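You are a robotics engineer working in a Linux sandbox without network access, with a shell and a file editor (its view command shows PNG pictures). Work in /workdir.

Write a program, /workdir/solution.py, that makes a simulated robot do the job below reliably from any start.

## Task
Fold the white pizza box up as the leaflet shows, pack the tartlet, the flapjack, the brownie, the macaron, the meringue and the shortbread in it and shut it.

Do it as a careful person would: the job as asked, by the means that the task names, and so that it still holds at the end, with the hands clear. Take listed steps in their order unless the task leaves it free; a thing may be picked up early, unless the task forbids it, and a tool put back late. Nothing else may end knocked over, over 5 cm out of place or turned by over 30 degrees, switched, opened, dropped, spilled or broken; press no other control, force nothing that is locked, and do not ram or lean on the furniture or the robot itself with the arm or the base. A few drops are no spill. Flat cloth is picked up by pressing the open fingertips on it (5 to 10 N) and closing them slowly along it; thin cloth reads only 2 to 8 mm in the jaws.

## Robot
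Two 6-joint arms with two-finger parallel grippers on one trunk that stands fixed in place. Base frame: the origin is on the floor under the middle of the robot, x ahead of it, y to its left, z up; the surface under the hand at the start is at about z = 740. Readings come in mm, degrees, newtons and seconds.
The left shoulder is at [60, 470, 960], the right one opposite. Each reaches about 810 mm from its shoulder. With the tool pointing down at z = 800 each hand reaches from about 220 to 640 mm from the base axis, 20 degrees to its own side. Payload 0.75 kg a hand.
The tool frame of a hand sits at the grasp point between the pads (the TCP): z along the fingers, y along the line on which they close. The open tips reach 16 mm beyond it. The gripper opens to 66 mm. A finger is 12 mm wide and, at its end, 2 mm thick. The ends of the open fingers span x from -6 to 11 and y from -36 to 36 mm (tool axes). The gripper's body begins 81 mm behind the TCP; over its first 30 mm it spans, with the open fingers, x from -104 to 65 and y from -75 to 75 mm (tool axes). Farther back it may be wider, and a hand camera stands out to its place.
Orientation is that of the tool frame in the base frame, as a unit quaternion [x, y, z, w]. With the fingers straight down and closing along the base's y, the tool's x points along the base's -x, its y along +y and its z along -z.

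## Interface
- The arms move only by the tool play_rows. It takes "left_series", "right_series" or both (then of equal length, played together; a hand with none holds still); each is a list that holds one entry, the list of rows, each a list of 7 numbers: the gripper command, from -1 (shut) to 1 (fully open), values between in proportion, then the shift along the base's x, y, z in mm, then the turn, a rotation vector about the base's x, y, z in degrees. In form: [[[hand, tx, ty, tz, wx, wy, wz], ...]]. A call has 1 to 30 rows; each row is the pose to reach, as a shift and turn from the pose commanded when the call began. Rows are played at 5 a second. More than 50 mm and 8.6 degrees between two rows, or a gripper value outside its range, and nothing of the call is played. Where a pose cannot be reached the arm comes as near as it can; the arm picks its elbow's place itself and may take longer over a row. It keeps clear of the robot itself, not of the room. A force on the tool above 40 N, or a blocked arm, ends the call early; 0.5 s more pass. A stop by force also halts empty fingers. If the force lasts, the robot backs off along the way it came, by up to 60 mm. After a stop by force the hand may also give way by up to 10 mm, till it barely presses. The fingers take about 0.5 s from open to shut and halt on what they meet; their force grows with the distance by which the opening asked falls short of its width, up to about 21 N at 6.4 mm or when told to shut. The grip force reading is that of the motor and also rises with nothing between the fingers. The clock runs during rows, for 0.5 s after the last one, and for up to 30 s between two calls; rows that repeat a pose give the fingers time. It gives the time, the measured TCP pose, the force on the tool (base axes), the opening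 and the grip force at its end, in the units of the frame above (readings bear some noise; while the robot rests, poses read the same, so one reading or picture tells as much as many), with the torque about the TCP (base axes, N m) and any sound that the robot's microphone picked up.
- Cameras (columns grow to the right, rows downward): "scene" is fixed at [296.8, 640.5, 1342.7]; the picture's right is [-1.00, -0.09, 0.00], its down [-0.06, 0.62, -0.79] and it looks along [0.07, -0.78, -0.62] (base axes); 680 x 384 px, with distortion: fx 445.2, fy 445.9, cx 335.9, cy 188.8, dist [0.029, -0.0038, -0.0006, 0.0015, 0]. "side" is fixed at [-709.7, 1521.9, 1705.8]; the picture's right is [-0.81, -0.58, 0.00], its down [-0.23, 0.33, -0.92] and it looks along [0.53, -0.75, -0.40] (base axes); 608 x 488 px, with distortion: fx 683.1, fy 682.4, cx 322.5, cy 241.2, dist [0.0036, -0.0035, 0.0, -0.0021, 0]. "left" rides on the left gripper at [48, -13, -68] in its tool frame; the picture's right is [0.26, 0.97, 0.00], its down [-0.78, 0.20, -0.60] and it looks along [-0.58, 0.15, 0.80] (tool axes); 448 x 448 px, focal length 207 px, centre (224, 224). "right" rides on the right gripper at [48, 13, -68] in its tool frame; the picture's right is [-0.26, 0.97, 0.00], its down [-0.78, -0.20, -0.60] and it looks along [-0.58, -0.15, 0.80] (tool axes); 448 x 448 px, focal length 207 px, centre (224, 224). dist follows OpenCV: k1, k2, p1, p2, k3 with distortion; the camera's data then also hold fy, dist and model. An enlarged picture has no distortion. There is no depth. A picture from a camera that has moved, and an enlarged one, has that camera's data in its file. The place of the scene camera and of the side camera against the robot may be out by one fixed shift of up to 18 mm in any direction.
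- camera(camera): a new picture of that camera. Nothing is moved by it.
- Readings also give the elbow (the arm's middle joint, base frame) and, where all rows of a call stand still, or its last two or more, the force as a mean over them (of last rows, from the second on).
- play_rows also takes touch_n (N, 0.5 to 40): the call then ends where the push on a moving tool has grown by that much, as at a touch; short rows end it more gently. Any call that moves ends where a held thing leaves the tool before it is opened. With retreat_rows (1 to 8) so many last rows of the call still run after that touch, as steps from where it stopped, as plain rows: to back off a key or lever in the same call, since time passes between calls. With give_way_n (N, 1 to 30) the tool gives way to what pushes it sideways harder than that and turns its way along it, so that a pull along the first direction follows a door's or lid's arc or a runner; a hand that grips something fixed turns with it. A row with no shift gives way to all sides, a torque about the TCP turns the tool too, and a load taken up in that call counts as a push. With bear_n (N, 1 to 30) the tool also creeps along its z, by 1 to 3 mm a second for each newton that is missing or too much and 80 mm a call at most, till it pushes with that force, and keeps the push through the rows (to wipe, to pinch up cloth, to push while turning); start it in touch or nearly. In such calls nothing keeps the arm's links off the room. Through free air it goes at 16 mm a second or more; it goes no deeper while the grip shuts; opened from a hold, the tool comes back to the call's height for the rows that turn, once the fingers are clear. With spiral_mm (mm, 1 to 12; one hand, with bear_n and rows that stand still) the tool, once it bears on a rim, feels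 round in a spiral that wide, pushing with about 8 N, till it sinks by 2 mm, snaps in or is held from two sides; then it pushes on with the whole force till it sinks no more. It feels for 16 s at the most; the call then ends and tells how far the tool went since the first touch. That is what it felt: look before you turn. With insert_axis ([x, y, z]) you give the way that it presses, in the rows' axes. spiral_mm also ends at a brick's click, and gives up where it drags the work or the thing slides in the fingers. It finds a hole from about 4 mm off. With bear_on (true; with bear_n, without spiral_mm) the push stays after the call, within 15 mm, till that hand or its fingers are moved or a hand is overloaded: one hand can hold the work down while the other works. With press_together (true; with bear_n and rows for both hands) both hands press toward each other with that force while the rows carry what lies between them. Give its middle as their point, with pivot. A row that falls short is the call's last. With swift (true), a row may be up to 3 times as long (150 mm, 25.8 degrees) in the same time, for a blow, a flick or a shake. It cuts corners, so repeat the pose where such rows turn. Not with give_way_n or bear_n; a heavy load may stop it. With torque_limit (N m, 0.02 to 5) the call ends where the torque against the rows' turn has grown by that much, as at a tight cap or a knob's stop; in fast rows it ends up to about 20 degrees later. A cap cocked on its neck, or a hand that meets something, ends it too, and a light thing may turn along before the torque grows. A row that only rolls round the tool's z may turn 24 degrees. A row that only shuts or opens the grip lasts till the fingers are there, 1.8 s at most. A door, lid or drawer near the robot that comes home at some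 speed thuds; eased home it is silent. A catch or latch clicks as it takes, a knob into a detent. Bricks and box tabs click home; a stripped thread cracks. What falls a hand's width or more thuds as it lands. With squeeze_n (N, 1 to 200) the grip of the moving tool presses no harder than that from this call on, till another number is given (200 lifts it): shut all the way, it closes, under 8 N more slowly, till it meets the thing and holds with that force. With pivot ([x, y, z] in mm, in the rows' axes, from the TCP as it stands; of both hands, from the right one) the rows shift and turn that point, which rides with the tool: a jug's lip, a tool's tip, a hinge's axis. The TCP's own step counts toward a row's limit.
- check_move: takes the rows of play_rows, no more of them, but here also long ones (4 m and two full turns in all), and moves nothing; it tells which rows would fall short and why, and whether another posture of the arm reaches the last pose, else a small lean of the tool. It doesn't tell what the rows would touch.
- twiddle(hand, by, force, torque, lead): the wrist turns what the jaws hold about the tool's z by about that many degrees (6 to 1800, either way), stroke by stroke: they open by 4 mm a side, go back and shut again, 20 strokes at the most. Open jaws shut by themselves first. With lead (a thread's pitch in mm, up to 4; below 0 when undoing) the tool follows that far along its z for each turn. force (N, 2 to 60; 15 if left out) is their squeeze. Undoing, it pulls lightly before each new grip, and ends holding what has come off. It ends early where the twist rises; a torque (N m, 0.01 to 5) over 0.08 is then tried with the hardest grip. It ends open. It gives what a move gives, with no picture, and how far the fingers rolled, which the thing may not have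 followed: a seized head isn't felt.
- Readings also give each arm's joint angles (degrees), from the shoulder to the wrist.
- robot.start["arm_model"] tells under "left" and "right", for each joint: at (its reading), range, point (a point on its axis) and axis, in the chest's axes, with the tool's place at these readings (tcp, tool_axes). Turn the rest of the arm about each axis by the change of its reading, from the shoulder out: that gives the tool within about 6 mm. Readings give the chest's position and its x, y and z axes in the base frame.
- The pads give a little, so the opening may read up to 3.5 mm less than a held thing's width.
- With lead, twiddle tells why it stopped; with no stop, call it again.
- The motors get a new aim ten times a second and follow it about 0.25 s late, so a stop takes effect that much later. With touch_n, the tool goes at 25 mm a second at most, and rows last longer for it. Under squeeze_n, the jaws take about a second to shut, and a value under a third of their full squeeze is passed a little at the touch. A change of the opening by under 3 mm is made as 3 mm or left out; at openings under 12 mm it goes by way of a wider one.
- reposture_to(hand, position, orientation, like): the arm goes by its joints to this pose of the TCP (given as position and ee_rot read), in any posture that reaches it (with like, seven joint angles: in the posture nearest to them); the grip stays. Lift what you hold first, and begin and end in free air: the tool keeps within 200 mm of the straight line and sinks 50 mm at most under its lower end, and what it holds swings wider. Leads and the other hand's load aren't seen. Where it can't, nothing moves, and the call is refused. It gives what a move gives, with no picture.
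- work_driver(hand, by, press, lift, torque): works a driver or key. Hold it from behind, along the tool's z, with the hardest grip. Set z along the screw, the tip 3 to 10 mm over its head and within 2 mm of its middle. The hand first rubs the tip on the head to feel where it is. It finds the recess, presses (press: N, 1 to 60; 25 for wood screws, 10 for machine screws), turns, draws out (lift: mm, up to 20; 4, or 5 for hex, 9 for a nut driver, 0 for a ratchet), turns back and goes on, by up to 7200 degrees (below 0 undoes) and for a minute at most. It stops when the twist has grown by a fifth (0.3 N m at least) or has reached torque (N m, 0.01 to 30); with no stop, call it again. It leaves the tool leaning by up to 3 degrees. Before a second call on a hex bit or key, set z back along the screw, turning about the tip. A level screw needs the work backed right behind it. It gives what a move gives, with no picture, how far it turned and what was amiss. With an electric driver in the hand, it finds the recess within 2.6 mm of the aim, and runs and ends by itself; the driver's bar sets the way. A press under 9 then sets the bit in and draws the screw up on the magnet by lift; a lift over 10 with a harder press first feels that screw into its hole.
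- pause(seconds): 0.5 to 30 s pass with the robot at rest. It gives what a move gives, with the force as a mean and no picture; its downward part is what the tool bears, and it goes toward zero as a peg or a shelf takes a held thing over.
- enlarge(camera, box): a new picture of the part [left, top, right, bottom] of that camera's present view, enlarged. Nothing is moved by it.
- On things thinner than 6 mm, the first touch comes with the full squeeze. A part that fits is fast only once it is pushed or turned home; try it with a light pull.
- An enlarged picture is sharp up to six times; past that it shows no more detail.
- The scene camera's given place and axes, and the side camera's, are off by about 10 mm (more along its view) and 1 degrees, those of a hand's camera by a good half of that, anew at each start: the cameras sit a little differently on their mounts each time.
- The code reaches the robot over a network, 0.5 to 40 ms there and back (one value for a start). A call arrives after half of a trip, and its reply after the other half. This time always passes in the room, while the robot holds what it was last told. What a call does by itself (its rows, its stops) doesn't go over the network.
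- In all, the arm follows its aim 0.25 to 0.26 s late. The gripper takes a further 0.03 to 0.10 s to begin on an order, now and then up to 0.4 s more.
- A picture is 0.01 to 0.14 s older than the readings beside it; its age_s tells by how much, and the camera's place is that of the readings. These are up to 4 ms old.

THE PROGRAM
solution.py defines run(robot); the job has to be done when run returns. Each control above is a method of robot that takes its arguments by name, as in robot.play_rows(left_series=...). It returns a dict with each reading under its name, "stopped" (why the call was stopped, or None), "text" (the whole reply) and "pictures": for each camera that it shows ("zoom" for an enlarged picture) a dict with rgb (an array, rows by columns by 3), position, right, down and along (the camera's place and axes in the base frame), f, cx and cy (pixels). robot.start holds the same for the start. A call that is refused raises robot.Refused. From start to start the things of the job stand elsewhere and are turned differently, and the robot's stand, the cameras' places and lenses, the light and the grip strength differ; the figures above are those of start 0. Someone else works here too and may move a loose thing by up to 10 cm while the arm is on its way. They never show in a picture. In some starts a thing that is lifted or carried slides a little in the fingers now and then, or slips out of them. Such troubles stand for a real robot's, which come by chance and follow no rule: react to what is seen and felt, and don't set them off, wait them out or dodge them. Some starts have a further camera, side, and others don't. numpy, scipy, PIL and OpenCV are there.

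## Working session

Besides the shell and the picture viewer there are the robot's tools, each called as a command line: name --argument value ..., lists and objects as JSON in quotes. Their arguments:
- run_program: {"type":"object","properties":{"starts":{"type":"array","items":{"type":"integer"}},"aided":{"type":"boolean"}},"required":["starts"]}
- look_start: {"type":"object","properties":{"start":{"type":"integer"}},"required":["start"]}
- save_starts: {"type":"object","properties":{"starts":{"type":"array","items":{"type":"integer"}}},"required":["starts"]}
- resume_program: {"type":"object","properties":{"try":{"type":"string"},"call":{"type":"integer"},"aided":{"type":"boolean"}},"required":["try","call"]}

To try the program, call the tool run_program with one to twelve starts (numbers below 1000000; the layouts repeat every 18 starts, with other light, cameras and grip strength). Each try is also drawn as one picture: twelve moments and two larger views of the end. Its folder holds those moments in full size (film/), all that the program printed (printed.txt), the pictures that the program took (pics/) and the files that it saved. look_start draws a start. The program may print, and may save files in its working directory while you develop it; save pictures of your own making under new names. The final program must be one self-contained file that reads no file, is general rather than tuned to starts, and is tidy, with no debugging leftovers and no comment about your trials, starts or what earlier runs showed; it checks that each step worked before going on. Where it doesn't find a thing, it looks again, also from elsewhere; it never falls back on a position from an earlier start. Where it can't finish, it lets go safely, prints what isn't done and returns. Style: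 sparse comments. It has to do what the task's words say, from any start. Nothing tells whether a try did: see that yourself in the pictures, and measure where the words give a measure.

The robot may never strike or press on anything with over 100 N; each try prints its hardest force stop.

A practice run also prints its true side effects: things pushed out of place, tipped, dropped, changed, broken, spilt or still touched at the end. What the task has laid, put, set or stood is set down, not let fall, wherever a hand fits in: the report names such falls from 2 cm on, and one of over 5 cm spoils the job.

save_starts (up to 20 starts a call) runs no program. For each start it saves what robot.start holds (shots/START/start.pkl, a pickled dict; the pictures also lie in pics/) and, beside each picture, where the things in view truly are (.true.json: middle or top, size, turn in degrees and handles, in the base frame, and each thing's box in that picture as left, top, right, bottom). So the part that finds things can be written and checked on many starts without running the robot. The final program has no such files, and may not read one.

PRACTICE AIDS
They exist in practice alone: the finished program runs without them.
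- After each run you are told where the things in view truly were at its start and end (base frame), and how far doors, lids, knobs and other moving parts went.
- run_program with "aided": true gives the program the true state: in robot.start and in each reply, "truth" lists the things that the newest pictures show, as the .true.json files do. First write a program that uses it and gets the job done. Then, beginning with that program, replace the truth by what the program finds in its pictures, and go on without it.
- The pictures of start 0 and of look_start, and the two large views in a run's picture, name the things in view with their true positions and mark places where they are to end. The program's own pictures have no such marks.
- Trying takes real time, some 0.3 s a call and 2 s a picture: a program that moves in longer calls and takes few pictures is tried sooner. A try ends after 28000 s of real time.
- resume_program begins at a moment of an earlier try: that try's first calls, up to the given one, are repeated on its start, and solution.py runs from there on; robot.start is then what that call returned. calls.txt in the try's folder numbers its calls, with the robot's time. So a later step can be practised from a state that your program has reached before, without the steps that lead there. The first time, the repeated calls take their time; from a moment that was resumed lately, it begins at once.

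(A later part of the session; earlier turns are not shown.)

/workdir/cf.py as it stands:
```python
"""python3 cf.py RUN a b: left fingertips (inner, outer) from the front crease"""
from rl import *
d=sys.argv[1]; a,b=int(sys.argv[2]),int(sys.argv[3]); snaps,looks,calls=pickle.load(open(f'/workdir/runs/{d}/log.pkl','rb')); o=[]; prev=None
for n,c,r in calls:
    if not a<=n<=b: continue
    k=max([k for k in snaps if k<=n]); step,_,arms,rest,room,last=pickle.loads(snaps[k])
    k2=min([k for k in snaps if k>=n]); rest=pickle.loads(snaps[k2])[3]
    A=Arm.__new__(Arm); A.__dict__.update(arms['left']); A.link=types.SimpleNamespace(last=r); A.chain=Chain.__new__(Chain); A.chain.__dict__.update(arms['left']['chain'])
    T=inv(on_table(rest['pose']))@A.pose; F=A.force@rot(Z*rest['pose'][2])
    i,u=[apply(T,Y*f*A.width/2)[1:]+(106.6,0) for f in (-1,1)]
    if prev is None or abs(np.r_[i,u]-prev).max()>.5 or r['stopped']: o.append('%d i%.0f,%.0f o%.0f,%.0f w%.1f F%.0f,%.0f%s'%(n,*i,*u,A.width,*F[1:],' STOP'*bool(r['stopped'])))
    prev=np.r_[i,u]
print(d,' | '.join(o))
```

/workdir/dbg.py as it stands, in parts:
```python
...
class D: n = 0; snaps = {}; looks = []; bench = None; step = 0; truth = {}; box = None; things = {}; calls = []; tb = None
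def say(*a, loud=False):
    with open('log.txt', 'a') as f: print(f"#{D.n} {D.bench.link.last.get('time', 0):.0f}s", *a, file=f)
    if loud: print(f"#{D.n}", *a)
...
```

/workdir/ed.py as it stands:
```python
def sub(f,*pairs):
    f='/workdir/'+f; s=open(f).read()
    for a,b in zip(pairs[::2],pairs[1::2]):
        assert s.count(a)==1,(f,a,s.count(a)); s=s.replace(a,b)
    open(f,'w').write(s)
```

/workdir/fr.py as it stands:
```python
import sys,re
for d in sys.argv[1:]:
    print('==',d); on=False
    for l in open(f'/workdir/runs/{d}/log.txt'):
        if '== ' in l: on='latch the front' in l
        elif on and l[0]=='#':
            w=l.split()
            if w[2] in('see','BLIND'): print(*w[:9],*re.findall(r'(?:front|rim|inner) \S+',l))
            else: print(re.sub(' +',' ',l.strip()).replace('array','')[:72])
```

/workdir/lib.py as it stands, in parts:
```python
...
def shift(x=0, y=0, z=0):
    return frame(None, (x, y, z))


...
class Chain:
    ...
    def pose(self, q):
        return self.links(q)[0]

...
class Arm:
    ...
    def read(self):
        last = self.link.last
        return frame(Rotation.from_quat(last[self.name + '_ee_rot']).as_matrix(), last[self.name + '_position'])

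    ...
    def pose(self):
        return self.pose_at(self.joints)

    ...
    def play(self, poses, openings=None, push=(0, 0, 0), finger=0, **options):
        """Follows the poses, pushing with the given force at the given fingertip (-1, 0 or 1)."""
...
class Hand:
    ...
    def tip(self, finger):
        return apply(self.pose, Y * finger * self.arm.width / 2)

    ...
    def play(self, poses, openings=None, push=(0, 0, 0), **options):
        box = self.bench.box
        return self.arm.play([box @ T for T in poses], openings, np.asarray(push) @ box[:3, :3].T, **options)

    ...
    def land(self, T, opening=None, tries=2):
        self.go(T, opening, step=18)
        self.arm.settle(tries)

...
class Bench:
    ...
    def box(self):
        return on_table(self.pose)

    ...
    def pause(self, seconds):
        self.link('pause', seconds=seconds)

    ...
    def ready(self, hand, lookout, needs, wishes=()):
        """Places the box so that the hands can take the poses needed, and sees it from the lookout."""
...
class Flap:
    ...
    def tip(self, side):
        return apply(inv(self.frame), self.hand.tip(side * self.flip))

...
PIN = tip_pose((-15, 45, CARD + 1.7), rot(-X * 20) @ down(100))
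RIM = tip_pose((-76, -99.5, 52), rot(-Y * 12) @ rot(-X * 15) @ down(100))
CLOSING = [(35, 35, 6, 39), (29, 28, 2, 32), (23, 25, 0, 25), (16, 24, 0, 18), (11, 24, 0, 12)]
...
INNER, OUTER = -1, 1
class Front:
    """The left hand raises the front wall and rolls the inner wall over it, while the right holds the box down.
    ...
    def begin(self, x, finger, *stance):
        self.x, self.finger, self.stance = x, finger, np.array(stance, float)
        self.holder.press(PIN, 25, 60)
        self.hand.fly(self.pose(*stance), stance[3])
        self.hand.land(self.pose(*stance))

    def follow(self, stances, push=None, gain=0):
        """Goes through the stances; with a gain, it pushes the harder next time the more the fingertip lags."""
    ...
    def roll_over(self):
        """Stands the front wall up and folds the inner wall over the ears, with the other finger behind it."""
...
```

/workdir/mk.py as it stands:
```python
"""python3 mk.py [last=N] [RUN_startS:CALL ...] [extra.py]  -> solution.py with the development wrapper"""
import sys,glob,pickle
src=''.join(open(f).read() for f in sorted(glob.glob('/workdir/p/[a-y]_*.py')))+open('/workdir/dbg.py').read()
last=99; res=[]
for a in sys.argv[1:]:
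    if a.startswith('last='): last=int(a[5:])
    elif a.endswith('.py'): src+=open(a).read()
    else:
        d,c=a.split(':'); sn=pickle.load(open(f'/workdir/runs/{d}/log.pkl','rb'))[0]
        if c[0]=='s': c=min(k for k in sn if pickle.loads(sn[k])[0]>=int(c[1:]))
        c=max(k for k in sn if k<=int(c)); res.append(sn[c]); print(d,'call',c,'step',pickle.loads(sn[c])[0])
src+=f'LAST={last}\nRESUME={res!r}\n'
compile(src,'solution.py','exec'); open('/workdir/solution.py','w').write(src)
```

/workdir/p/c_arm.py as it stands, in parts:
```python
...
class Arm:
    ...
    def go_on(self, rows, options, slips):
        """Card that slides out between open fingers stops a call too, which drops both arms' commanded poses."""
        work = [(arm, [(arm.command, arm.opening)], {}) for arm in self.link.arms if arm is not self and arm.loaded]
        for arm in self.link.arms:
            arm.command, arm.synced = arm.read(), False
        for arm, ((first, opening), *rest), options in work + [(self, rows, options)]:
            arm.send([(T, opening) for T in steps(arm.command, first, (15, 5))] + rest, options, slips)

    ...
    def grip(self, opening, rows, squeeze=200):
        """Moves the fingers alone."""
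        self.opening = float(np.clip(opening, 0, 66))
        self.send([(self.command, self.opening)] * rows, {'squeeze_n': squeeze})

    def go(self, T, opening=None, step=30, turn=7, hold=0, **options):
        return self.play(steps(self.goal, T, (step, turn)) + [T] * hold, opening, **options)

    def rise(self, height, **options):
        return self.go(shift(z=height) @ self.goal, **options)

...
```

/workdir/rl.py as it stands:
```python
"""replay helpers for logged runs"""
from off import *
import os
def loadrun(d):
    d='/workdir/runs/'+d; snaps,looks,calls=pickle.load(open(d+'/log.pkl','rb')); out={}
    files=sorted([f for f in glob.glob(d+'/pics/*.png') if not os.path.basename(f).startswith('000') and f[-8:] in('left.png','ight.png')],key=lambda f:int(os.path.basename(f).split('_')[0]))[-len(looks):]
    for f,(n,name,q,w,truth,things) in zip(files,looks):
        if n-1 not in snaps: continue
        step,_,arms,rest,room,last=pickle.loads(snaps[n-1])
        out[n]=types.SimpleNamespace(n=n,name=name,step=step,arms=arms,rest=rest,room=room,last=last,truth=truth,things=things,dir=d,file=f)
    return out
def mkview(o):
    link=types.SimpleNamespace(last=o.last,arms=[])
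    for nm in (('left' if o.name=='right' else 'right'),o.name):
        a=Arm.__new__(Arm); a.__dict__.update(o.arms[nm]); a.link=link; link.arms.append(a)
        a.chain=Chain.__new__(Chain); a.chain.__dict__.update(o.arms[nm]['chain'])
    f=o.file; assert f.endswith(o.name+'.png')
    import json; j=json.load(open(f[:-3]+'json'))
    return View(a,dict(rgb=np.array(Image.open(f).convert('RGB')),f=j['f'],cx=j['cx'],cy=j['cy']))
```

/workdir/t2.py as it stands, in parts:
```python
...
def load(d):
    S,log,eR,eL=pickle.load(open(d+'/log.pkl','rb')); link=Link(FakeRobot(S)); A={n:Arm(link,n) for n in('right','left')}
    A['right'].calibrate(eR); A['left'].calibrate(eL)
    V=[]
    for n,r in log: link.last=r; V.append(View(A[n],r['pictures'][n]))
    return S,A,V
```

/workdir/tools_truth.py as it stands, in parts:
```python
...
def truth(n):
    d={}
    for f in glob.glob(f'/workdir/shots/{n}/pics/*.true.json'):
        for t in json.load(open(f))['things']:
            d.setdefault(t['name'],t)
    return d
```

```bash
cd /workdir; for s in 90 95 99; do python3 fr.py 092_start$s | grep -v "meet_edge\|MOVE" | cut -c1-100 | head -16; done
```

```text
== 092_start90
#481 680s see r 410 -288 176 d3 0.91/44
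#493 696s see l 372 -154 174 d5 0.92/152
#514 727s lift
#520 733s see l 371 -156 174 d2 0.92/150* front 36(35) rim 10(12)? inner 1(1)?
#539 757s STOP row 1 (left hand): the held thing left the tool; the comm
#543 761s roll_over (([14.7, 29.7]), ([ -4.3, -14.2]))
#546 767s BLOCKED the inner wall is not down
#557 778s see l 373 -163 174 d8 0.85/102* front 54(51) rim 47(56)? inner 49(35)?
#570 798s see l 372 -124 161 d5 0.81/122* rim 55(56)? inner 41(35)?
#586 820s STOP row 1 (left hand): the held thing left the tool; the comm
#589 823s roll_over (([15., 27.]), ([-0.3, -7. ]))
#592 828s BLOCKED the inner wall is not down
#603 840s see l 373 -126 161 d2 0.80/102* front 53(51) rim 49(56)? inner 50(36)?
#620 863s STOP row 1 (left hand): the held thing left the tool; the comm
#623 866s roll_over (([14.4, 26.9]), ([-1.5, -5.7]))
== 092_start95
#482 684s see l 367 -134 176 d2 0.92/163
#504 715s lift
#510 721s see l 367 -134 176 d1 0.93/165* front 35(35) rim 10(19)? inner 10(1)?
#523 742s see l 343 -51 150 d3 0.90/168 rim 7(19) inner 11(1)
#543 766s roll_over (([16.3, 30.8]), ([ -7.2, -16.5]))
#546 772s BLOCKED the inner wall is not down
#558 785s see l 341 -54 150 d4 0.88/96* front 50(51) rim 38(22)? inner 60(72)?
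#575 807s STOP row 1 (left hand): the held thing left the tool; the comm
#577 810s roll_over (([ 9.2, 27.8]), ([ 1.8, -10.7]))
#580 815s BLOCKED the inner wall is not down
#591 828s see l 344 -58 150 d5 0.85/108* front 50(52) rim 51(25)? inner 51(73)?
#608 850s STOP row 1 (left hand): the held thing left the tool; the comm
#610 852s roll_over (([10.6, 25.6]), ([ 1.5, -6.5]))
#613 857s BLOCKED the inner wall is not down
#624 870s see l 345 -60 149 d3 0.88/103* front 50(52) rim 52(26)? inner 50(73)?
== 092_start99
#451 634s see r 409 -322 162 d1 0.93/51
#463 649s see l 313 -252 180 d3 0.89/154
#485 681s lift
#491 687s see l 313 -253 180 d1 0.92/152* front 34(33) rim 9(5)? inner -10(1)?
#503 706s see l 351 -169 180 d1 0.92/143* rim 5(4)? inner -2(1)?
#524 734s roll_over (([18.5, 24.8]), ([-6.1, -9.3]))
#527 739s BLOCKED the inner wall is not down
#539 751s see l 351 -168 180 d1 0.83/100* front 51(50) rim 56(54)? inner 42(38)?
#554 773s STOP row 1 (left hand): the held thing left the tool; the comm
#557 776s STOP row 1 (left hand): the held thing left the tool; the comm
#560 778s STOP row 1 (left hand): the held thing left the tool; the comm
#561 780s STOP row 1 (left hand): the held thing left the tool; the comm
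#565 783s roll_over (([14.3, 33.1]), ([ -3.3, -18.6]))
#568 788s BLOCKED the inner wall is not down
#579 800s see l 351 -173 180 d5 0.85/96* front 52(50) rim 49(54)? inner 51(38)?
```

```bash
cd /workdir; python3 cf.py 092_start90 526 548; python3 cf.py 092_start90 575 593; python3 cf.py 092_start95 530 548;python3 cf.py 092_start95 565 581; python3 cf.py 092_start99 510 528; for s in 90 91 92 95 96 99 101 102 105; do echo $s $(grep -o "BLOCKED the inner wall is\|BLOCKED the inner wall does\|latch  [0-9]\|click, click" runs/092_start$s/log.txt | uniq -c | sed 's/BLOCKED the inner wall//' | tr '\n' ' '); done
```

```text
092_start90 526 i-106,105 o-106,105 w0.0 F2,-1 | 527 i-104,30 o-104,30 w0.0 F0,1 | 529 i-104,31 o-104,31 w0.0 F-0,-2 | 530 i-13,75 o-13,75 w0.0 F-5,1 | 531 i2,80 o2,80 w0.0 F-6,1 | 532 i12,82 o-3,73 w17.9 F-5,1 | 533 i25,81 o-11,64 w39.5 F-6,3 | 534 i37,71 o-9,56 w49.0 F-6,4 | 535 i42,60 o-6,48 w49.3 F-5,7 | 536 i37,40 o-9,31 w46.8 F-2,3 | 537 i36,38 o-4,33 w40.3 F-6,5 | 538 i31,33 o-2,32 w32.5 F-4,7 | 539 i23,28 o-2,28 w24.9 F4,3 STOP | 541 i24,29 o-1,29 w25.5 F-5,0 | 542 i17,29 o-2,29 w19.0 F4,2 | 543 i15,29 o-1,29 w16.2 F6,6 | 545 i14,31 o-2,31 w16.0 F5,-7 | 546 i15,35 o-1,35 w15.7 F2,-9 | 548 i18,48 o3,47 w15.4 F0,-2
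092_start90 575 i40,169 o-20,147 w64.7 F-2,-0 | 576 i-23,133 o-73,91 w64.7 F2,-1 | 577 i-21,79 o-70,37 w64.7 F-1,1 | 578 i-20,81 o-70,40 w64.7 F1,-2 | 579 i46,76 o-4,34 w65.0 F-5,2 | 580 i41,53 o-6,42 w48.4 F-4,0 | 581 i40,47 o-4,38 w45.4 F-4,3 | 582 i39,44 o-5,35 w45.4 F-1,3 | 583 i35,35 o-4,31 w39.5 F-4,3 | 584 i28,29 o-3,28 w30.8 F-3,3 | 585 i21,27 o-2,27 w23.5 F-5,5 | 586 i15,26 o-2,26 w17.1 F-1,3 STOP | 591 i15,28 o-2,27 w17.1 F3,-4 | 592 i15,31 o-2,31 w16.8 F1,-7
092_start95 530 i-103,32 o-103,32 w0.0 F-1,-2 | 531 i-104,33 o-104,33 w0.0 F-0,-2 | 532 i-13,76 o-13,76 w0.0 F-2,-2 | 533 i2,82 o2,82 w0.0 F-1,1 | 534 i13,84 o-2,75 w17.6 F-3,2 | 535 i25,80 o-11,63 w40.0 F-3,4 | 536 i35,69 o-12,54 w49.5 F-2,5 | 537 i39,55 o-9,44 w49.3 F-4,7 | 538 i40,46 o-5,37 w46.2 F-2,8 | 539 i38,40 o-1,35 w39.6 F-2,8 | 540 i30,32 o-3,31 w32.1 F-0,11 | 541 i25,31 o-2,31 w26.8 F-0,14 | 542 i20,30 o-2,30 w22.0 F2,16 | 543 i16,31 o-2,31 w18.3 F4,15 | 544 i15,30 o-2,30 w17.4 F-1,5 | 545 i14,30 o-2,30 w15.6 F0,3 | 546 i13,30 o-2,30 w14.7 F-1,-1 | 548 i13,30 o-1,30 w13.9 F1,2
092_start95 565 i-18,81 o-68,39 w64.9 F-0,1 | 566 i-20,80 o-69,38 w64.9 F-1,-1 | 567 i-21,82 o-70,40 w64.9 F-1,-1 | 568 i43,76 o-7,34 w65.1 F-3,1 | 569 i41,55 o-6,43 w48.4 F-4,1 | 570 i38,44 o-6,35 w45.3 F-2,2 | 571 i34,35 o-5,31 w38.5 F-1,3 | 572 i28,31 o-4,30 w32.1 F-2,6 | 573 i23,29 o-4,29 w26.2 F-3,9 | 574 i17,29 o-3,29 w19.8 F-2,9 | 575 i7,27 o-2,27 w9.2 F-1,2 STOP | 577 i9,28 o-3,28 w12.5 F-1,0 | 578 i8,28 o-3,28 w11.7 F-2,-2 | 580 i8,29 o-4,29 w11.7 F-1,-4
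092_start99 510 i-106,24 o-106,24 w0.0 F0,1 | 511 i-102,31 o-102,31 w0.0 F0,-2 | 512 i-105,29 o-105,29 w0.0 F0,1 | 513 i-15,72 o-15,72 w0.0 F-6,-1 | 514 i-0,78 o-0,78 w0.0 F-5,1 | 515 i13,80 o-2,71 w17.9 F-6,2 | 516 i26,80 o-10,63 w40.2 F-5,2 | 517 i38,69 o-9,54 w49.1 F-4,5 | 518 i41,53 o-7,41 w49.5 F-3,4 | 519 i38,43 o-8,33 w46.8 F-2,5 | 520 i37,39 o-3,35 w39.4 F-6,6 | 521 i30,31 o-2,29 w32.8 F-3,8 | 522 i21,22 o-3,22 w23.8 F-2,7 | 523 i20,22 o1,22 w19.1 F10,3 | 524 i19,22 o1,22 w17.6 F14,2 | 525 i18,22 o0,21 w17.9 F10,-7 | 527 i18,24 o0,24 w17.9 F10,-10
90 13 is
91 13 is
92 13 is
95 3 is 1 click, click 1 latch 2
96 13 is
99 13 is
101 13 is
102 13 is
105 13 is
```

```bash
cd /workdir; cat > x_c.py <<'E'
def tell(f, tag):
    D.truth.pop('rim', None); D.truth.pop('inner', None)
    D.bench.link('camera', camera='left')
    if 'rim' not in D.truth or 'inner' not in D.truth: D.bench.link('camera', camera='scene')
    F = f.hand.arm.force @ D.bench.box[:3, :3]; o = f.hand.tip(OUTER)[1:] + (106.6, 0)
    say('X', tag, 'i%.0f,%.0f o%.0f,%.0f w%.1f F%.0f,%.0f g%.0f' % (*f.tip, *o, f.hand.arm.width, *F[1:], D.bench.link.last['left_finger_force']),
        '/'.join('%.0f' % D.truth.get(n, np.nan) for n in ('front', 'rim', 'inner')), 'c%d' % D.bench.link.clicks)
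def main(bench):
    f = Front(bench); hand = f.hand
    bench.ready(hand, f.lookout, f.needs)
    f.begin(52, INNER, -104, 32, 30, 0)
    f.follow([(-75, 38), (-55, 52), (-35, 64), (-15, 76)], (3, 0)); tell(f, 'up')
    for stance in ((0, 80), (12, 82, 30, 18), (25, 80, 25, 40), (36, 68, 18, 49), (40, 54, 13, 48), (38, 43, 11, 46), (35, 35, 6, 39), (29, 28, 2, 32), (23, 25, 0, 25), (16, 24, 0, 18)):
        f.follow([stance], gain=.5); tell(f, stance[:2])
    hand.play([f.pose(9, 23, 0, 8.6)] * 6, 0, 1 * Z, squeeze_n=200); tell(f, 'full')
    for tilt in (6, 12, 18, 6, 0):
        if hand.arm.width < 10.5: break
        hand.play([f.pose(9, 23, tilt, 8.6)] * 3, 0, 1 * Z); tell(f, 'tilt%d' % tilt)
    if hand.arm.width > 10.5:
        hand.play([f.pose(24, 23, 0, 26), f.pose(24, 16, 0, 26), f.pose(24, 9, 0, 26), f.pose(24, 9, 0, 26)], 26, -1 * Z); tell(f, 'low')
        hand.play([f.pose(9, 9, 0, 8.6)] * 6, 0, 1 * Z); tell(f, 'lowfull')
    bench.pause(.5)
E
python3 mk.py 092_start90:520 x_c.py
```

```text
092_start90 call 519 step 3
```

resume_program --try "092_start90" --call 519 --aided true

```text
start 90: the program ran to its end; ended at 762 s after 37 calls; force stops 0; side effects: tb box is still touched; tb box front is still touched; tb box inner is still touched; picture: runs/093_start90/film.png
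truly, at the start (base frame, mm): white pizza box middle [452.0, -228.0, 741.0], turned -175.0 degrees; tartlet middle [434.0, 248.0, 753.0], turned -114.0 degrees; white pizza box inside top [452.0, -230.0, 743.0], turned -175.0 degrees; flapjack middle [395.0, 176.0, 753.0], turned -30.0 degrees; brownie middle [510.0, 208.0, 754.0], turned -123.0 degrees; macaron middle [471.0, 135.0, 754.0], turned -111.0 degrees; meringue middle [586.0, 167.0, 754.0], turned -25.0 degrees; shortbread middle [547.0, 95.0, 752.0], turned -32.0 degrees; white pizza box right front ear middle [315.0, -108.0, 741.0], turned to -0.0 degrees (shut 90.0, open 0.0); white pizza box front wall middle [440.0, -98.0, 741.0], turned to -0.0 degrees (shut 90.0, open 0.0); white pizza box wall top middle [437.0, -70.0, 741.0], turned to 0.0 degrees (shut 90.0, open 0.0); white pizza box inner wall middle [435.0, -44.0, 741.0], turned to 0.0 degrees (shut 90.0, open 0.0); white pizza box right side middle [327.0, -240.0, 741.0], turned to 0.0 degrees (shut 90.0, open 0.0); white pizza box left front ear middle [564.0, -84.0, 741.0], turned to -0.0 degrees (shut 90.0, open 0.0); small baking tray middle [490.0, 171.0, 744.0], turned -118.0 degrees; white pizza box right back ear middle [339.0, -369.0, 741.0], turned to 0.0 degrees (shut 90.0, open 0.0)
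truly, at the end (base frame, mm): white pizza box middle [366.0, -152.0, 742.0], turned 174.0 degrees; tartlet middle [434.0, 248.0, 753.0], turned -114.0 degrees; white pizza box inside top [366.0, -154.0, 743.0], turned 174.0 degrees; flapjack middle [395.0, 176.0, 753.0], turned -30.0 degrees; brownie middle [510.0, 208.0, 754.0], turned -123.0 degrees; macaron middle [471.0, 135.0, 754.0], turned -111.0 degrees; meringue middle [586.0, 167.0, 754.0], turned -25.0 degrees; shortbread middle [547.0, 95.0, 752.0], turned -32.0 degrees; white pizza box right front ear middle [304.0, -42.0, 767.0], turned to 90.0 degrees (shut 90.0, open 0.0); white pizza box inner wall middle [376.0, -52.0, 769.0], turned to 120.6 degrees (shut 90.0, open 0.0); white pizza box front wall middle [377.0, -46.0, 766.0], turned to 90.6 degrees (shut 90.0, open 0.0); white pizza box wall top middle [377.0, -50.0, 791.0], turned to 58.7 degrees (shut 90.0, open 0.0); white pizza box back wall middle [353.0, -282.0, 741.0], turned to 0.2 degrees (shut 90.0, open 0.0); white pizza box left back ear middle [430.0, -266.0, 766.0], turned to 83.2 degrees (shut 90.0, open 0.0); white pizza box left side middle [468.0, -162.0, 766.0], turned to 87.9 degrees (shut 90.0, open 0.0); white pizza box right back ear middle [280.0, -250.0, 766.0], turned to 84.4 degrees (shut 90.0, open 0.0)
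truly, parts that move: white pizza box right front ear turns from 90 (shut) to 0 (open) degrees: -0 at the start, -25.6 to 143.5 on the way, 90 at the end; white pizza box front wall turns from 90 (shut) to 0 (open) degrees: -0 at the start, -0 to 92.2 on the way, 90.6 at the end; white pizza box wall top turns from 90 (shut) to 0 (open) degrees: 0 at the start, -0.1 to 60.3 on the way, 58.7 at the end; white pizza box inner wall turns from 90 (shut) to 0 (open) degrees: 0 at the start, -1.6 to 120.7 on the way, 120.6 at the end; white pizza box right side turns from 90 (shut) to 0 (open) degrees: 0 at the start, 0 to 145.4 on the way, 83.5 at the end; white pizza box left front ear turns from 90 (shut) to 0 (open) degrees: -0 at the start, -19 to 139.7 on the way, 81 at the end; white pizza box right back ear turns from 90 (shut) to 0 (open) degrees: 0 at the start, -25.5 to 145.9 on the way, 84.4 at the end; white pizza box left side turns from 90 (shut) to 0 (open) degrees: 0 at the start, 0 to 144.7 on the way, 87.9 at the end
```

```bash
cd /workdir; cat > xl.sh <<'E'
grep -E " X |STOP|heard|EXC|BLOCK|Error" runs/$1/log.txt | cut -d' ' -f3- | sed 's/^X //' | cut -c1-90
E
sh xl.sh 093_start90
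```

```text
up i-14,78 o-14,78 w0.0 F-4,0 g21 75/15/3 c0
(0, 80) i3,83 o3,83 w0.0 F-6,1 g22 86/16/3 c0
(12, 82) i11,83 o-5,74 w17.9 F-5,2 g0 90/17/4 c0
(25, 80) i23,81 o-13,64 w39.5 F-7,2 g0 92/27/9 c0
(36, 68) i36,72 o-11,57 w48.7 F-7,2 g0 92/44/12 c0
(40, 54) i41,61 o-6,49 w48.4 F-7,7 g0 92/57/17 c0
(38, 43) i42,52 o-3,42 w45.9 F-4,8 g2 92/54/36 c0
(35, 35) i38,45 o-1,40 w39.2 F-2,14 g2 91/44/61 c0
(29, 28) i23,15 o-10,14 w32.8 F-1,4 g2 88/60/95 c0
(23, 25) i22,16 o-3,17 w25.5 F-3,0 g2 88/57/98 c0
(16, 24) i15,17 o-3,17 w17.4 F2,-2 g3 89/57/109 c0
full i6,17 o-2,17 w8.1 F4,-4 g25 91/59/121 c0
```

```bash
cd /workdir; python3 - <<'E'
s=open('x_c.py').read()
a=s.index("    f.begin(52"); b=s.index("    hand.play([f.pose(9, 23, 0, 8.6)] * 6")
s=s[:a]+"    f.roll_over(); tell(f, 'rolled')\n"+s[b:]
open('x_c.py','w').write(s)
E
python3 mk.py 092_start90:520 x_c.py
```

```text
092_start90 call 519 step 3
```

resume_program --try "092_start90" --call 519 --aided true

```text
start 90: the program ran to its end; ended at 767 s after 32 calls; force stops 0; side effects: tb box is still touched; tb box front is still touched; tb box inner is still touched; picture: runs/094_start90/film.png
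truly, at the start (base frame, mm): white pizza box middle [452.0, -228.0, 741.0], turned -175.0 degrees; tartlet middle [434.0, 248.0, 753.0], turned -114.0 degrees; white pizza box inside top [452.0, -230.0, 743.0], turned -175.0 degrees; flapjack middle [395.0, 176.0, 753.0], turned -30.0 degrees; brownie middle [510.0, 208.0, 754.0], turned -123.0 degrees; macaron middle [471.0, 135.0, 754.0], turned -111.0 degrees; meringue middle [586.0, 167.0, 754.0], turned -25.0 degrees; shortbread middle [547.0, 95.0, 752.0], turned -32.0 degrees; white pizza box right front ear middle [315.0, -108.0, 741.0], turned to -0.0 degrees (shut 90.0, open 0.0); white pizza box front wall middle [440.0, -98.0, 741.0], turned to -0.0 degrees (shut 90.0, open 0.0); white pizza box wall top middle [437.0, -70.0, 741.0], turned to 0.0 degrees (shut 90.0, open 0.0); white pizza box inner wall middle [435.0, -44.0, 741.0], turned to 0.0 degrees (shut 90.0, open 0.0); white pizza box right side middle [327.0, -240.0, 741.0], turned to 0.0 degrees (shut 90.0, open 0.0); white pizza box left front ear middle [564.0, -84.0, 741.0], turned to -0.0 degrees (shut 90.0, open 0.0); small baking tray middle [490.0, 171.0, 744.0], turned -118.0 degrees; white pizza box right back ear middle [339.0, -369.0, 741.0], turned to 0.0 degrees (shut 90.0, open 0.0)
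truly, at the end (base frame, mm): white pizza box middle [366.0, -153.0, 742.0], turned 174.0 degrees; tartlet middle [434.0, 248.0, 753.0], turned -114.0 degrees; white pizza box inside top [366.0, -154.0, 743.0], turned 174.0 degrees; flapjack middle [395.0, 176.0, 753.0], turned -30.0 degrees; brownie middle [510.0, 208.0, 754.0], turned -123.0 degrees; macaron middle [471.0, 135.0, 754.0], turned -111.0 degrees; meringue middle [586.0, 167.0, 754.0], turned -25.0 degrees; shortbread middle [547.0, 95.0, 752.0], turned -32.0 degrees; white pizza box right front ear middle [304.0, -43.0, 767.0], turned to 90.0 degrees (shut 90.0, open 0.0); white pizza box wall top middle [377.0, -50.0, 792.0], turned to 59.2 degrees (shut 90.0, open 0.0); white pizza box inner wall middle [377.0, -53.0, 770.0], turned to 119.8 degrees (shut 90.0, open 0.0); white pizza box front wall middle [377.0, -47.0, 766.0], turned to 90.5 degrees (shut 90.0, open 0.0); white pizza box left back ear middle [431.0, -266.0, 766.0], turned to 83.2 degrees (shut 90.0, open 0.0); white pizza box back wall middle [353.0, -283.0, 741.0], turned to 0.2 degrees (shut 90.0, open 0.0); white pizza box left side middle [468.0, -163.0, 766.0], turned to 87.9 degrees (shut 90.0, open 0.0); white pizza box right back ear middle [280.0, -250.0, 766.0], turned to 84.4 degrees (shut 90.0, open 0.0)
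truly, parts that move: white pizza box right front ear turns from 90 (shut) to 0 (open) degrees: -0 at the start, -0 to 107.6 on the way, 90 at the end; white pizza box front wall turns from 90 (shut) to 0 (open) degrees: -0 at the start, -0 to 92.4 on the way, 90.5 at the end; white pizza box wall top turns from 90 (shut) to 0 (open) degrees: 0 at the start, 0 to 59.3 on the way, 59.2 at the end; white pizza box inner wall turns from 90 (shut) to 0 (open) degrees: 0 at the start, 0 to 119.8 on the way, 119.8 at the end; white pizza box right side turns from 90 (shut) to 0 (open) degrees: 0 at the start, 0 to 83.5 on the way, 83.5 at the end; white pizza box left front ear turns from 90 (shut) to 0 (open) degrees: -0 at the start, -0 to 81 on the way, 81 at the end; white pizza box right back ear turns from 90 (shut) to 0 (open) degrees: 0 at the start, 0 to 84.4 on the way, 84.4 at the end; white pizza box left side turns from 90 (shut) to 0 (open) degrees: 82.5 at the start, 81.2 to 87.9 on the way, 87.9 at the end
```

```bash
cd /workdir; sh xl.sh 094_start90
```

```text
STOP row 1 (left hand): the held thing left the tool; the comman
rolled i13,31 o-1,31 w14.0 F3,6 g8 90/57/107 c0
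full i7,31 o-1,31 w8.1 F-2,-5 g18 90/59/120 c0
```

```bash
cd /workdir; python3 - <<'E'
s=open('x_c.py').read()
s=s.replace("    f.roll_over(); tell(f, 'rolled')\n","""    f.begin(52, INNER, -104, 32, 30, 0)
    f.follow([(-75, 38), (-55, 52), (-35, 64), (-15, 76)], (3, 0))
    for stance in ((0, 80), (12, 82, 30, 18), (25, 80, 25, 40), (36, 68, 18, 49)): f.follow([stance], gain=.6)
    f.follow([(30, 58, 18, 40), (22, 50, 14, 30), (22, 46, 14, 30)], (3, -22)); tell(f, 'root')
    f.follow([(30, 44, 12, 38), (38, 40, 11, 46)], (2, -8)); tell(f, 'out')
    for stance in CLOSING: f.follow([stance], gain=.5)
    tell(f, 'rolled')
""")
open('x_c.py','w').write(s)
E
python3 mk.py 092_start90:520 x_c.py; python3 - <<'E'
import pickle,glob
for d in sorted(glob.glob('/workdir/runs/09[12]_*')):
    s,looks,c=pickle.load(open(d+'/log.pkl','rb')); prev=None
    for n,name,q,w,t,_ in looks:
        if t.get('front',0)>45:
            print(d[14:],'before',[round(prev.get(k,0)) for k in('near wall','far wall','near front ear','far front ear')],'after',[round(t.get(k,0)) for k in('near wall','far wall','rim','inner')]); break
        prev=t
E
```

```text
092_start90 call 519 step 3
091_start13 before [81, 84, 82, 82] after [86, 84, 36, 70]
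091_start72 before [84, 76, 85, 81] after [84, 83, 46, 58]
091_start74 before [85, 84, 85, 83] after [85, 86, 40, 62]
091_start75 before [87, 77, 86, 82] after [84, 84, 43, 2]
091_start76 before [81, 87, 85, 84] after [86, 86, 23, 60]
091_start80 before [85, 77, 82, 82] after [89, 89, 78, 100]
091_start82 before [83, 86, 89, 82] after [83, 86, 48, 54]
091_start86 before [84, 85, 82, 82] after [89, 85, 55, 37]
091_start88 before [83, 85, 87, 82] after [87, 85, 54, 37]
092_start101 before [84, 86, 86, 82] after [85, 86, 54, 37]
092_start102 before [86, 88, 83, 82] after [90, 87, 56, 36]
092_start105 before [88, 85, 86, 81] after [90, 84, 56, 36]
092_start90 before [84, 82, 84, 81] after [85, 86, 56, 35]
092_start91 before [85, 85, 82, 81] after [88, 85, 55, 37]
092_start92 before [84, 88, 86, 84] after [85, 88, 56, 34]
092_start95 before [85, 82, 82, 81] after [85, 85, 22, 72]
092_start96 before [87, 88, 83, 83] after [89, 87, 56, 36]
092_start99 before [82, 86, 81, 82] after [86, 86, 54, 38]
```

resume_program --try "092_start90" --call 519 --aided true

```text
start 90: the program ran to its end; ended at 780 s after 48 calls; force stops 0; side effects: tb box is still touched; tb box front is still touched; tb box inner is still touched; picture: runs/095_start90/film.png
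truly, at the start (base frame, mm): white pizza box middle [452.0, -228.0, 741.0], turned -175.0 degrees; tartlet middle [434.0, 248.0, 753.0], turned -114.0 degrees; white pizza box inside top [452.0, -230.0, 743.0], turned -175.0 degrees; flapjack middle [395.0, 176.0, 753.0], turned -30.0 degrees; brownie middle [510.0, 208.0, 754.0], turned -123.0 degrees; macaron middle [471.0, 135.0, 754.0], turned -111.0 degrees; meringue middle [586.0, 167.0, 754.0], turned -25.0 degrees; shortbread middle [547.0, 95.0, 752.0], turned -32.0 degrees; white pizza box right front ear middle [315.0, -108.0, 741.0], turned to -0.0 degrees (shut 90.0, open 0.0); white pizza box front wall middle [440.0, -98.0, 741.0], turned to -0.0 degrees (shut 90.0, open 0.0); white pizza box wall top middle [437.0, -70.0, 741.0], turned to 0.0 degrees (shut 90.0, open 0.0); white pizza box inner wall middle [435.0, -44.0, 741.0], turned to 0.0 degrees (shut 90.0, open 0.0); white pizza box right side middle [327.0, -240.0, 741.0], turned to 0.0 degrees (shut 90.0, open 0.0); white pizza box left front ear middle [564.0, -84.0, 741.0], turned to -0.0 degrees (shut 90.0, open 0.0); small baking tray middle [490.0, 171.0, 744.0], turned -118.0 degrees; white pizza box right back ear middle [339.0, -369.0, 741.0], turned to 0.0 degrees (shut 90.0, open 0.0)
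truly, at the end (base frame, mm): white pizza box middle [372.0, -155.0, 742.0], turned 173.0 degrees; tartlet middle [434.0, 248.0, 753.0], turned -114.0 degrees; white pizza box inside top [371.0, -157.0, 743.0], turned 173.0 degrees; flapjack middle [395.0, 176.0, 753.0], turned -30.0 degrees; brownie middle [510.0, 208.0, 754.0], turned -123.0 degrees; macaron middle [471.0, 135.0, 754.0], turned -111.0 degrees; meringue middle [586.0, 167.0, 754.0], turned -25.0 degrees; shortbread middle [547.0, 95.0, 752.0], turned -32.0 degrees; white pizza box right front ear middle [312.0, -44.0, 767.0], turned to 89.6 degrees (shut 90.0, open 0.0); white pizza box wall top middle [384.0, -52.0, 791.0], turned to 71.7 degrees (shut 90.0, open 0.0); white pizza box inner wall middle [383.0, -58.0, 769.0], turned to 101.4 degrees (shut 90.0, open 0.0); white pizza box front wall middle [385.0, -49.0, 766.0], turned to 89.3 degrees (shut 90.0, open 0.0); white pizza box back wall middle [356.0, -285.0, 741.0], turned to 0.2 degrees (shut 90.0, open 0.0); white pizza box left back ear middle [434.0, -270.0, 766.0], turned to 83.2 degrees (shut 90.0, open 0.0); white pizza box left side middle [473.0, -168.0, 766.0], turned to 88.3 degrees (shut 90.0, open 0.0); white pizza box right back ear middle [284.0, -251.0, 766.0], turned to 84.4 degrees (shut 90.0, open 0.0)
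truly, parts that move: white pizza box right front ear turns from 90 (shut) to 0 (open) degrees: -0 at the start, -0 to 106 on the way, 89.6 at the end; white pizza box front wall turns from 90 (shut) to 0 (open) degrees: -0 at the start, -0 to 92.2 on the way, 89.3 at the end; white pizza box wall top turns from 90 (shut) to 0 (open) degrees: 0 at the start, 0 to 92.7 on the way, 71.7 at the end; white pizza box inner wall turns from 90 (shut) to 0 (open) degrees: 0 at the start, 0 to 101.4 on the way, 101.4 at the end; white pizza box right side turns from 90 (shut) to 0 (open) degrees: 0 at the start, 0 to 83.5 on the way, 83.5 at the end; white pizza box left front ear turns from 90 (shut) to 0 (open) degrees: -0 at the start, -0 to 81 on the way, 81 at the end; white pizza box right back ear turns from 90 (shut) to 0 (open) degrees: 0 at the start, 0 to 84.4 on the way, 84.4 at the end; white pizza box left side turns from 90 (shut) to 0 (open) degrees: 82.5 at the start, 81.2 to 89.9 on the way, 88.3 at the end
```

```bash
cd /workdir; sh xl.sh 095_start90
```

```text
root i22,37 o-9,30 w31.1 F1,12 g3 83/65/67 c0
out i37,34 o-9,26 w46.2 F-3,3 g0 84/73/49 c0
STOP row 1 (left hand): the held thing left the tool; the comman
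STOP row 1 (left hand): the held thing left the tool; the comman
rolled i15,27 o-2,27 w16.2 F5,-1 g18 89/93/68 c0
full i14,29 o-2,29 w16.0 F-2,-5 g17 89/92/68 c0
tilt6 i13,29 o-2,28 w15.1 F4,-6 g28 89/92/69 c0
tilt12 i11,31 o-2,28 w12.9 F2,-3 g28 89/80/87 c0
tilt18 i11,32 o-2,28 w13.2 F-0,-2 g28 89/75/96 c0
tilt6 i9,31 o-2,30 w11.2 F-12,1 g28 89/75/96 c0
tilt0 i11,32 o-1,32 w11.2 F-11,-2 g28 90/72/99 c0
low i26,22 o-1,22 w27.4 F-5,4 g3 89/72/76 c0
lowfull i12,22 o-1,22 w12.3 F1,-5 g22 89/73/100 c0
```

```bash
cd /workdir; python3 - <<'E'
from ed import sub
sub('p/c_arm.py',"arm.command, arm.synced = arm.read(), False\n        for arm, ((","arm.command, arm.synced = shift(z=3) @ arm.read(), False\n        for arm, ((")
s=open('x_c.py').read()
a=s.index("    for stance in CLOSING")
s=s[:a]+"""    for stance in [(35, 35, 6, 39), (30, 25, 2, 33), (26, 16, -2, 28), (22, 11, -6, 24)]: f.follow([stance], gain=.4)
    tell(f, 'rolled')
    hand.play([f.pose(12, 11, -6, 12)] * 5, 0, -2 * Z, squeeze_n=200); tell(f, 'full')
    for tilt in (2, 9, -6, 9, -6, 9):
        if hand.arm.width < 9.5: break
        hand.play([f.pose(9, 11, tilt, 8.6)] * 3, 0, -2 * Z); tell(f, 'tilt%d' % tilt)
    holder = f.holder; pinch = f.pose(9, 12, 0, 8.6, 27)
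    hand.go(pinch, turn=4, hold=1); tell(f, 'lean')
    hand.arm.grip(0, 3, 5); tell(f, 'soft')
    holder.arm.rise(8)
    holder.go(shift(z=80) @ PIN, 0)
    rim = shift(y=np.clip(hand.pose[1, 3] + 103.7, -5, 5)) @ RIM
    holder.go(shift(z=30) @ rim)
    holder.land(shift(z=9) @ rim); tell(f, 'over')
    for force in (8, 14, 20, 25, 30):
        holder.go(rim, push=-force * Z, hold=1); tell(f, 'press %d %.0f' % (force, holder.arm.force[2]))
        if bench.link.clicks > 1: break
    bench.pause(.5)
"""
open('x_c.py','w').write(s)
E
python3 mk.py 092_start90:520 x_c.py
```

```text
092_start90 call 519 step 3
```

resume_program --try "092_start90" --call 519 --aided true

```text
start 90: the program ran to its end; ended at 791 s after 68 calls; force stops 0; side effects: tb box front is still touched; tb box roll is still touched; tb box inner is still touched; picture: runs/096_start90/film.png
truly, at the start (base frame, mm): white pizza box middle [452.0, -228.0, 741.0], turned -175.0 degrees; tartlet middle [434.0, 248.0, 753.0], turned -114.0 degrees; white pizza box inside top [452.0, -230.0, 743.0], turned -175.0 degrees; flapjack middle [395.0, 176.0, 753.0], turned -30.0 degrees; brownie middle [510.0, 208.0, 754.0], turned -123.0 degrees; macaron middle [471.0, 135.0, 754.0], turned -111.0 degrees; meringue middle [586.0, 167.0, 754.0], turned -25.0 degrees; shortbread middle [547.0, 95.0, 752.0], turned -32.0 degrees; white pizza box right front ear middle [315.0, -108.0, 741.0], turned to -0.0 degrees (shut 90.0, open 0.0); white pizza box front wall middle [440.0, -98.0, 741.0], turned to -0.0 degrees (shut 90.0, open 0.0); white pizza box wall top middle [437.0, -70.0, 741.0], turned to 0.0 degrees (shut 90.0, open 0.0); white pizza box inner wall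 middle [435.0, -44.0, 741.0], turned to 0.0 degrees (shut 90.0, open 0.0); white pizza box right side middle [327.0, -240.0, 741.0], turned to 0.0 degrees (shut 90.0, open 0.0); white pizza box left front ear middle [564.0, -84.0, 741.0], turned to -0.0 degrees (shut 90.0, open 0.0); small baking tray middle [490.0, 171.0, 744.0], turned -118.0 degrees; white pizza box right back ear middle [339.0, -369.0, 741.0], turned to 0.0 degrees (shut 90.0, open 0.0)
truly, at the end (base frame, mm): white pizza box middle [368.0, -156.0, 742.0], turned 174.0 degrees; tartlet middle [434.0, 248.0, 753.0], turned -114.0 degrees; white pizza box inside top [368.0, -158.0, 743.0], turned 174.0 degrees; flapjack middle [395.0, 176.0, 753.0], turned -30.0 degrees; brownie middle [510.0, 208.0, 754.0], turned -123.0 degrees; macaron middle [471.0, 135.0, 754.0], turned -111.0 degrees; meringue middle [586.0, 167.0, 754.0], turned -25.0 degrees; shortbread middle [547.0, 95.0, 752.0], turned -32.0 degrees; white pizza box right front ear middle [306.0, -46.0, 766.0], turned to 89.8 degrees (shut 90.0, open 0.0); white pizza box left front ear middle [451.0, -61.0, 766.0], turned to 89.8 degrees (shut 90.0, open 0.0); white pizza box wall top middle [379.0, -53.0, 791.0], turned to 70.0 degrees (shut 90.0, open 0.0); white pizza box inner wall middle [378.0, -57.0, 768.0], turned to 107.7 degrees (shut 90.0, open 0.0); white pizza box front wall middle [379.0, -50.0, 766.0], turned to 89.8 degrees (shut 90.0, open 0.0); white pizza box left side middle [470.0, -167.0, 766.0], turned to 88.3 degrees (shut 90.0, open 0.0); white pizza box right side middle [266.0, -146.0, 766.0], turned to 88.3 degrees (shut 90.0, open 0.0); white pizza box left back ear middle [432.0, -270.0, 766.0], turned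 to 83.2 degrees (shut 90.0, open 0.0)
truly, parts that move: white pizza box right front ear turns from 90 (shut) to 0 (open) degrees: -0 at the start, -0 to 107 on the way, 89.8 at the end; white pizza box front wall turns from 90 (shut) to 0 (open) degrees: -0 at the start, -0 to 92.3 on the way, 89.8 at the end; white pizza box wall top turns from 90 (shut) to 0 (open) degrees: 0 at the start, 0 to 97 on the way, 70 at the end; white pizza box inner wall turns from 90 (shut) to 0 (open) degrees: 0 at the start, 0 to 108.9 on the way, 107.7 at the end; white pizza box right side turns from 90 (shut) to 0 (open) degrees: 0 at the start, 0 to 88.3 on the way, 88.3 at the end; white pizza box left front ear turns from 90 (shut) to 0 (open) degrees: -0 at the start, -0 to 89.9 on the way, 89.8 at the end; white pizza box right back ear turns from 90 (shut) to 0 (open) degrees: 0 at the start, 0 to 84.4 on the way, 84.4 at the end; white pizza box left side turns from 90 (shut) to 0 (open) degrees: 82.5 at the start, 81.2 to 90 on the way, 88.3 at the end
```

```bash
cd /workdir; sh xl.sh 096_start90
```

```text
root i23,40 o-8,33 w31.1 F1,12 g3 82/78/43 c0
out i36,37 o-10,29 w46.2 F-4,4 g0 88/79/37 c0
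STOP row 2 (left hand): the held thing left the tool; the comman
STOP row 2 (left hand): the held thing left the tool; the comman
STOP row 1 (left hand): the held thing left the tool; the comman
rolled i22,21 o-3,23 w24.9 F-5,7 g3 90/97/53 c0
full i18,21 o-2,23 w19.9 F-1,4 g27 90/96/61 c0
tilt2 i16,23 o-2,23 w17.6 F-0,4 g21 89/95/64 c0
tilt9 i15,26 o-2,23 w17.1 F-4,3 g19 89/95/64 c0
tilt-6 i16,23 o-2,24 w18.2 F-11,3 g22 90/90/70 c0
tilt9 i14,27 o-2,24 w15.7 F-6,6 g28 89/90/72 c0
tilt-6 i15,24 o-1,25 w16.8 F-11,5 g28 90/85/77 c0
tilt9 i9,27 o-2,25 w11.2 F-7,6 g28 89/71/103 c0
lean i8,27 o-1,27 w9.2 F-11,9 g24 90/69/109 c0
soft i8,26 o-1,26 w9.8 F-6,7 g6 90/69/109 c0
over i11,26 o1,26 w9.8 F-4,6 g6 90/70/108 c0
press 8 9 i11,26 o1,26 w9.8 F-3,5 g6 90/70/108 c0
press 14 15 i11,26 o1,26 w9.8 F-3,6 g6 90/70/108 c0
press 20 22 i11,26 o1,26 w9.8 F-3,7 g6 90/70/108 c0
press 25 27 i11,26 o1,25 w9.8 F-2,5 g6 90/70/108 c0
press 30 34 i11,26 o1,25 w9.8 F-2,5 g6 90/70/108 c0
```

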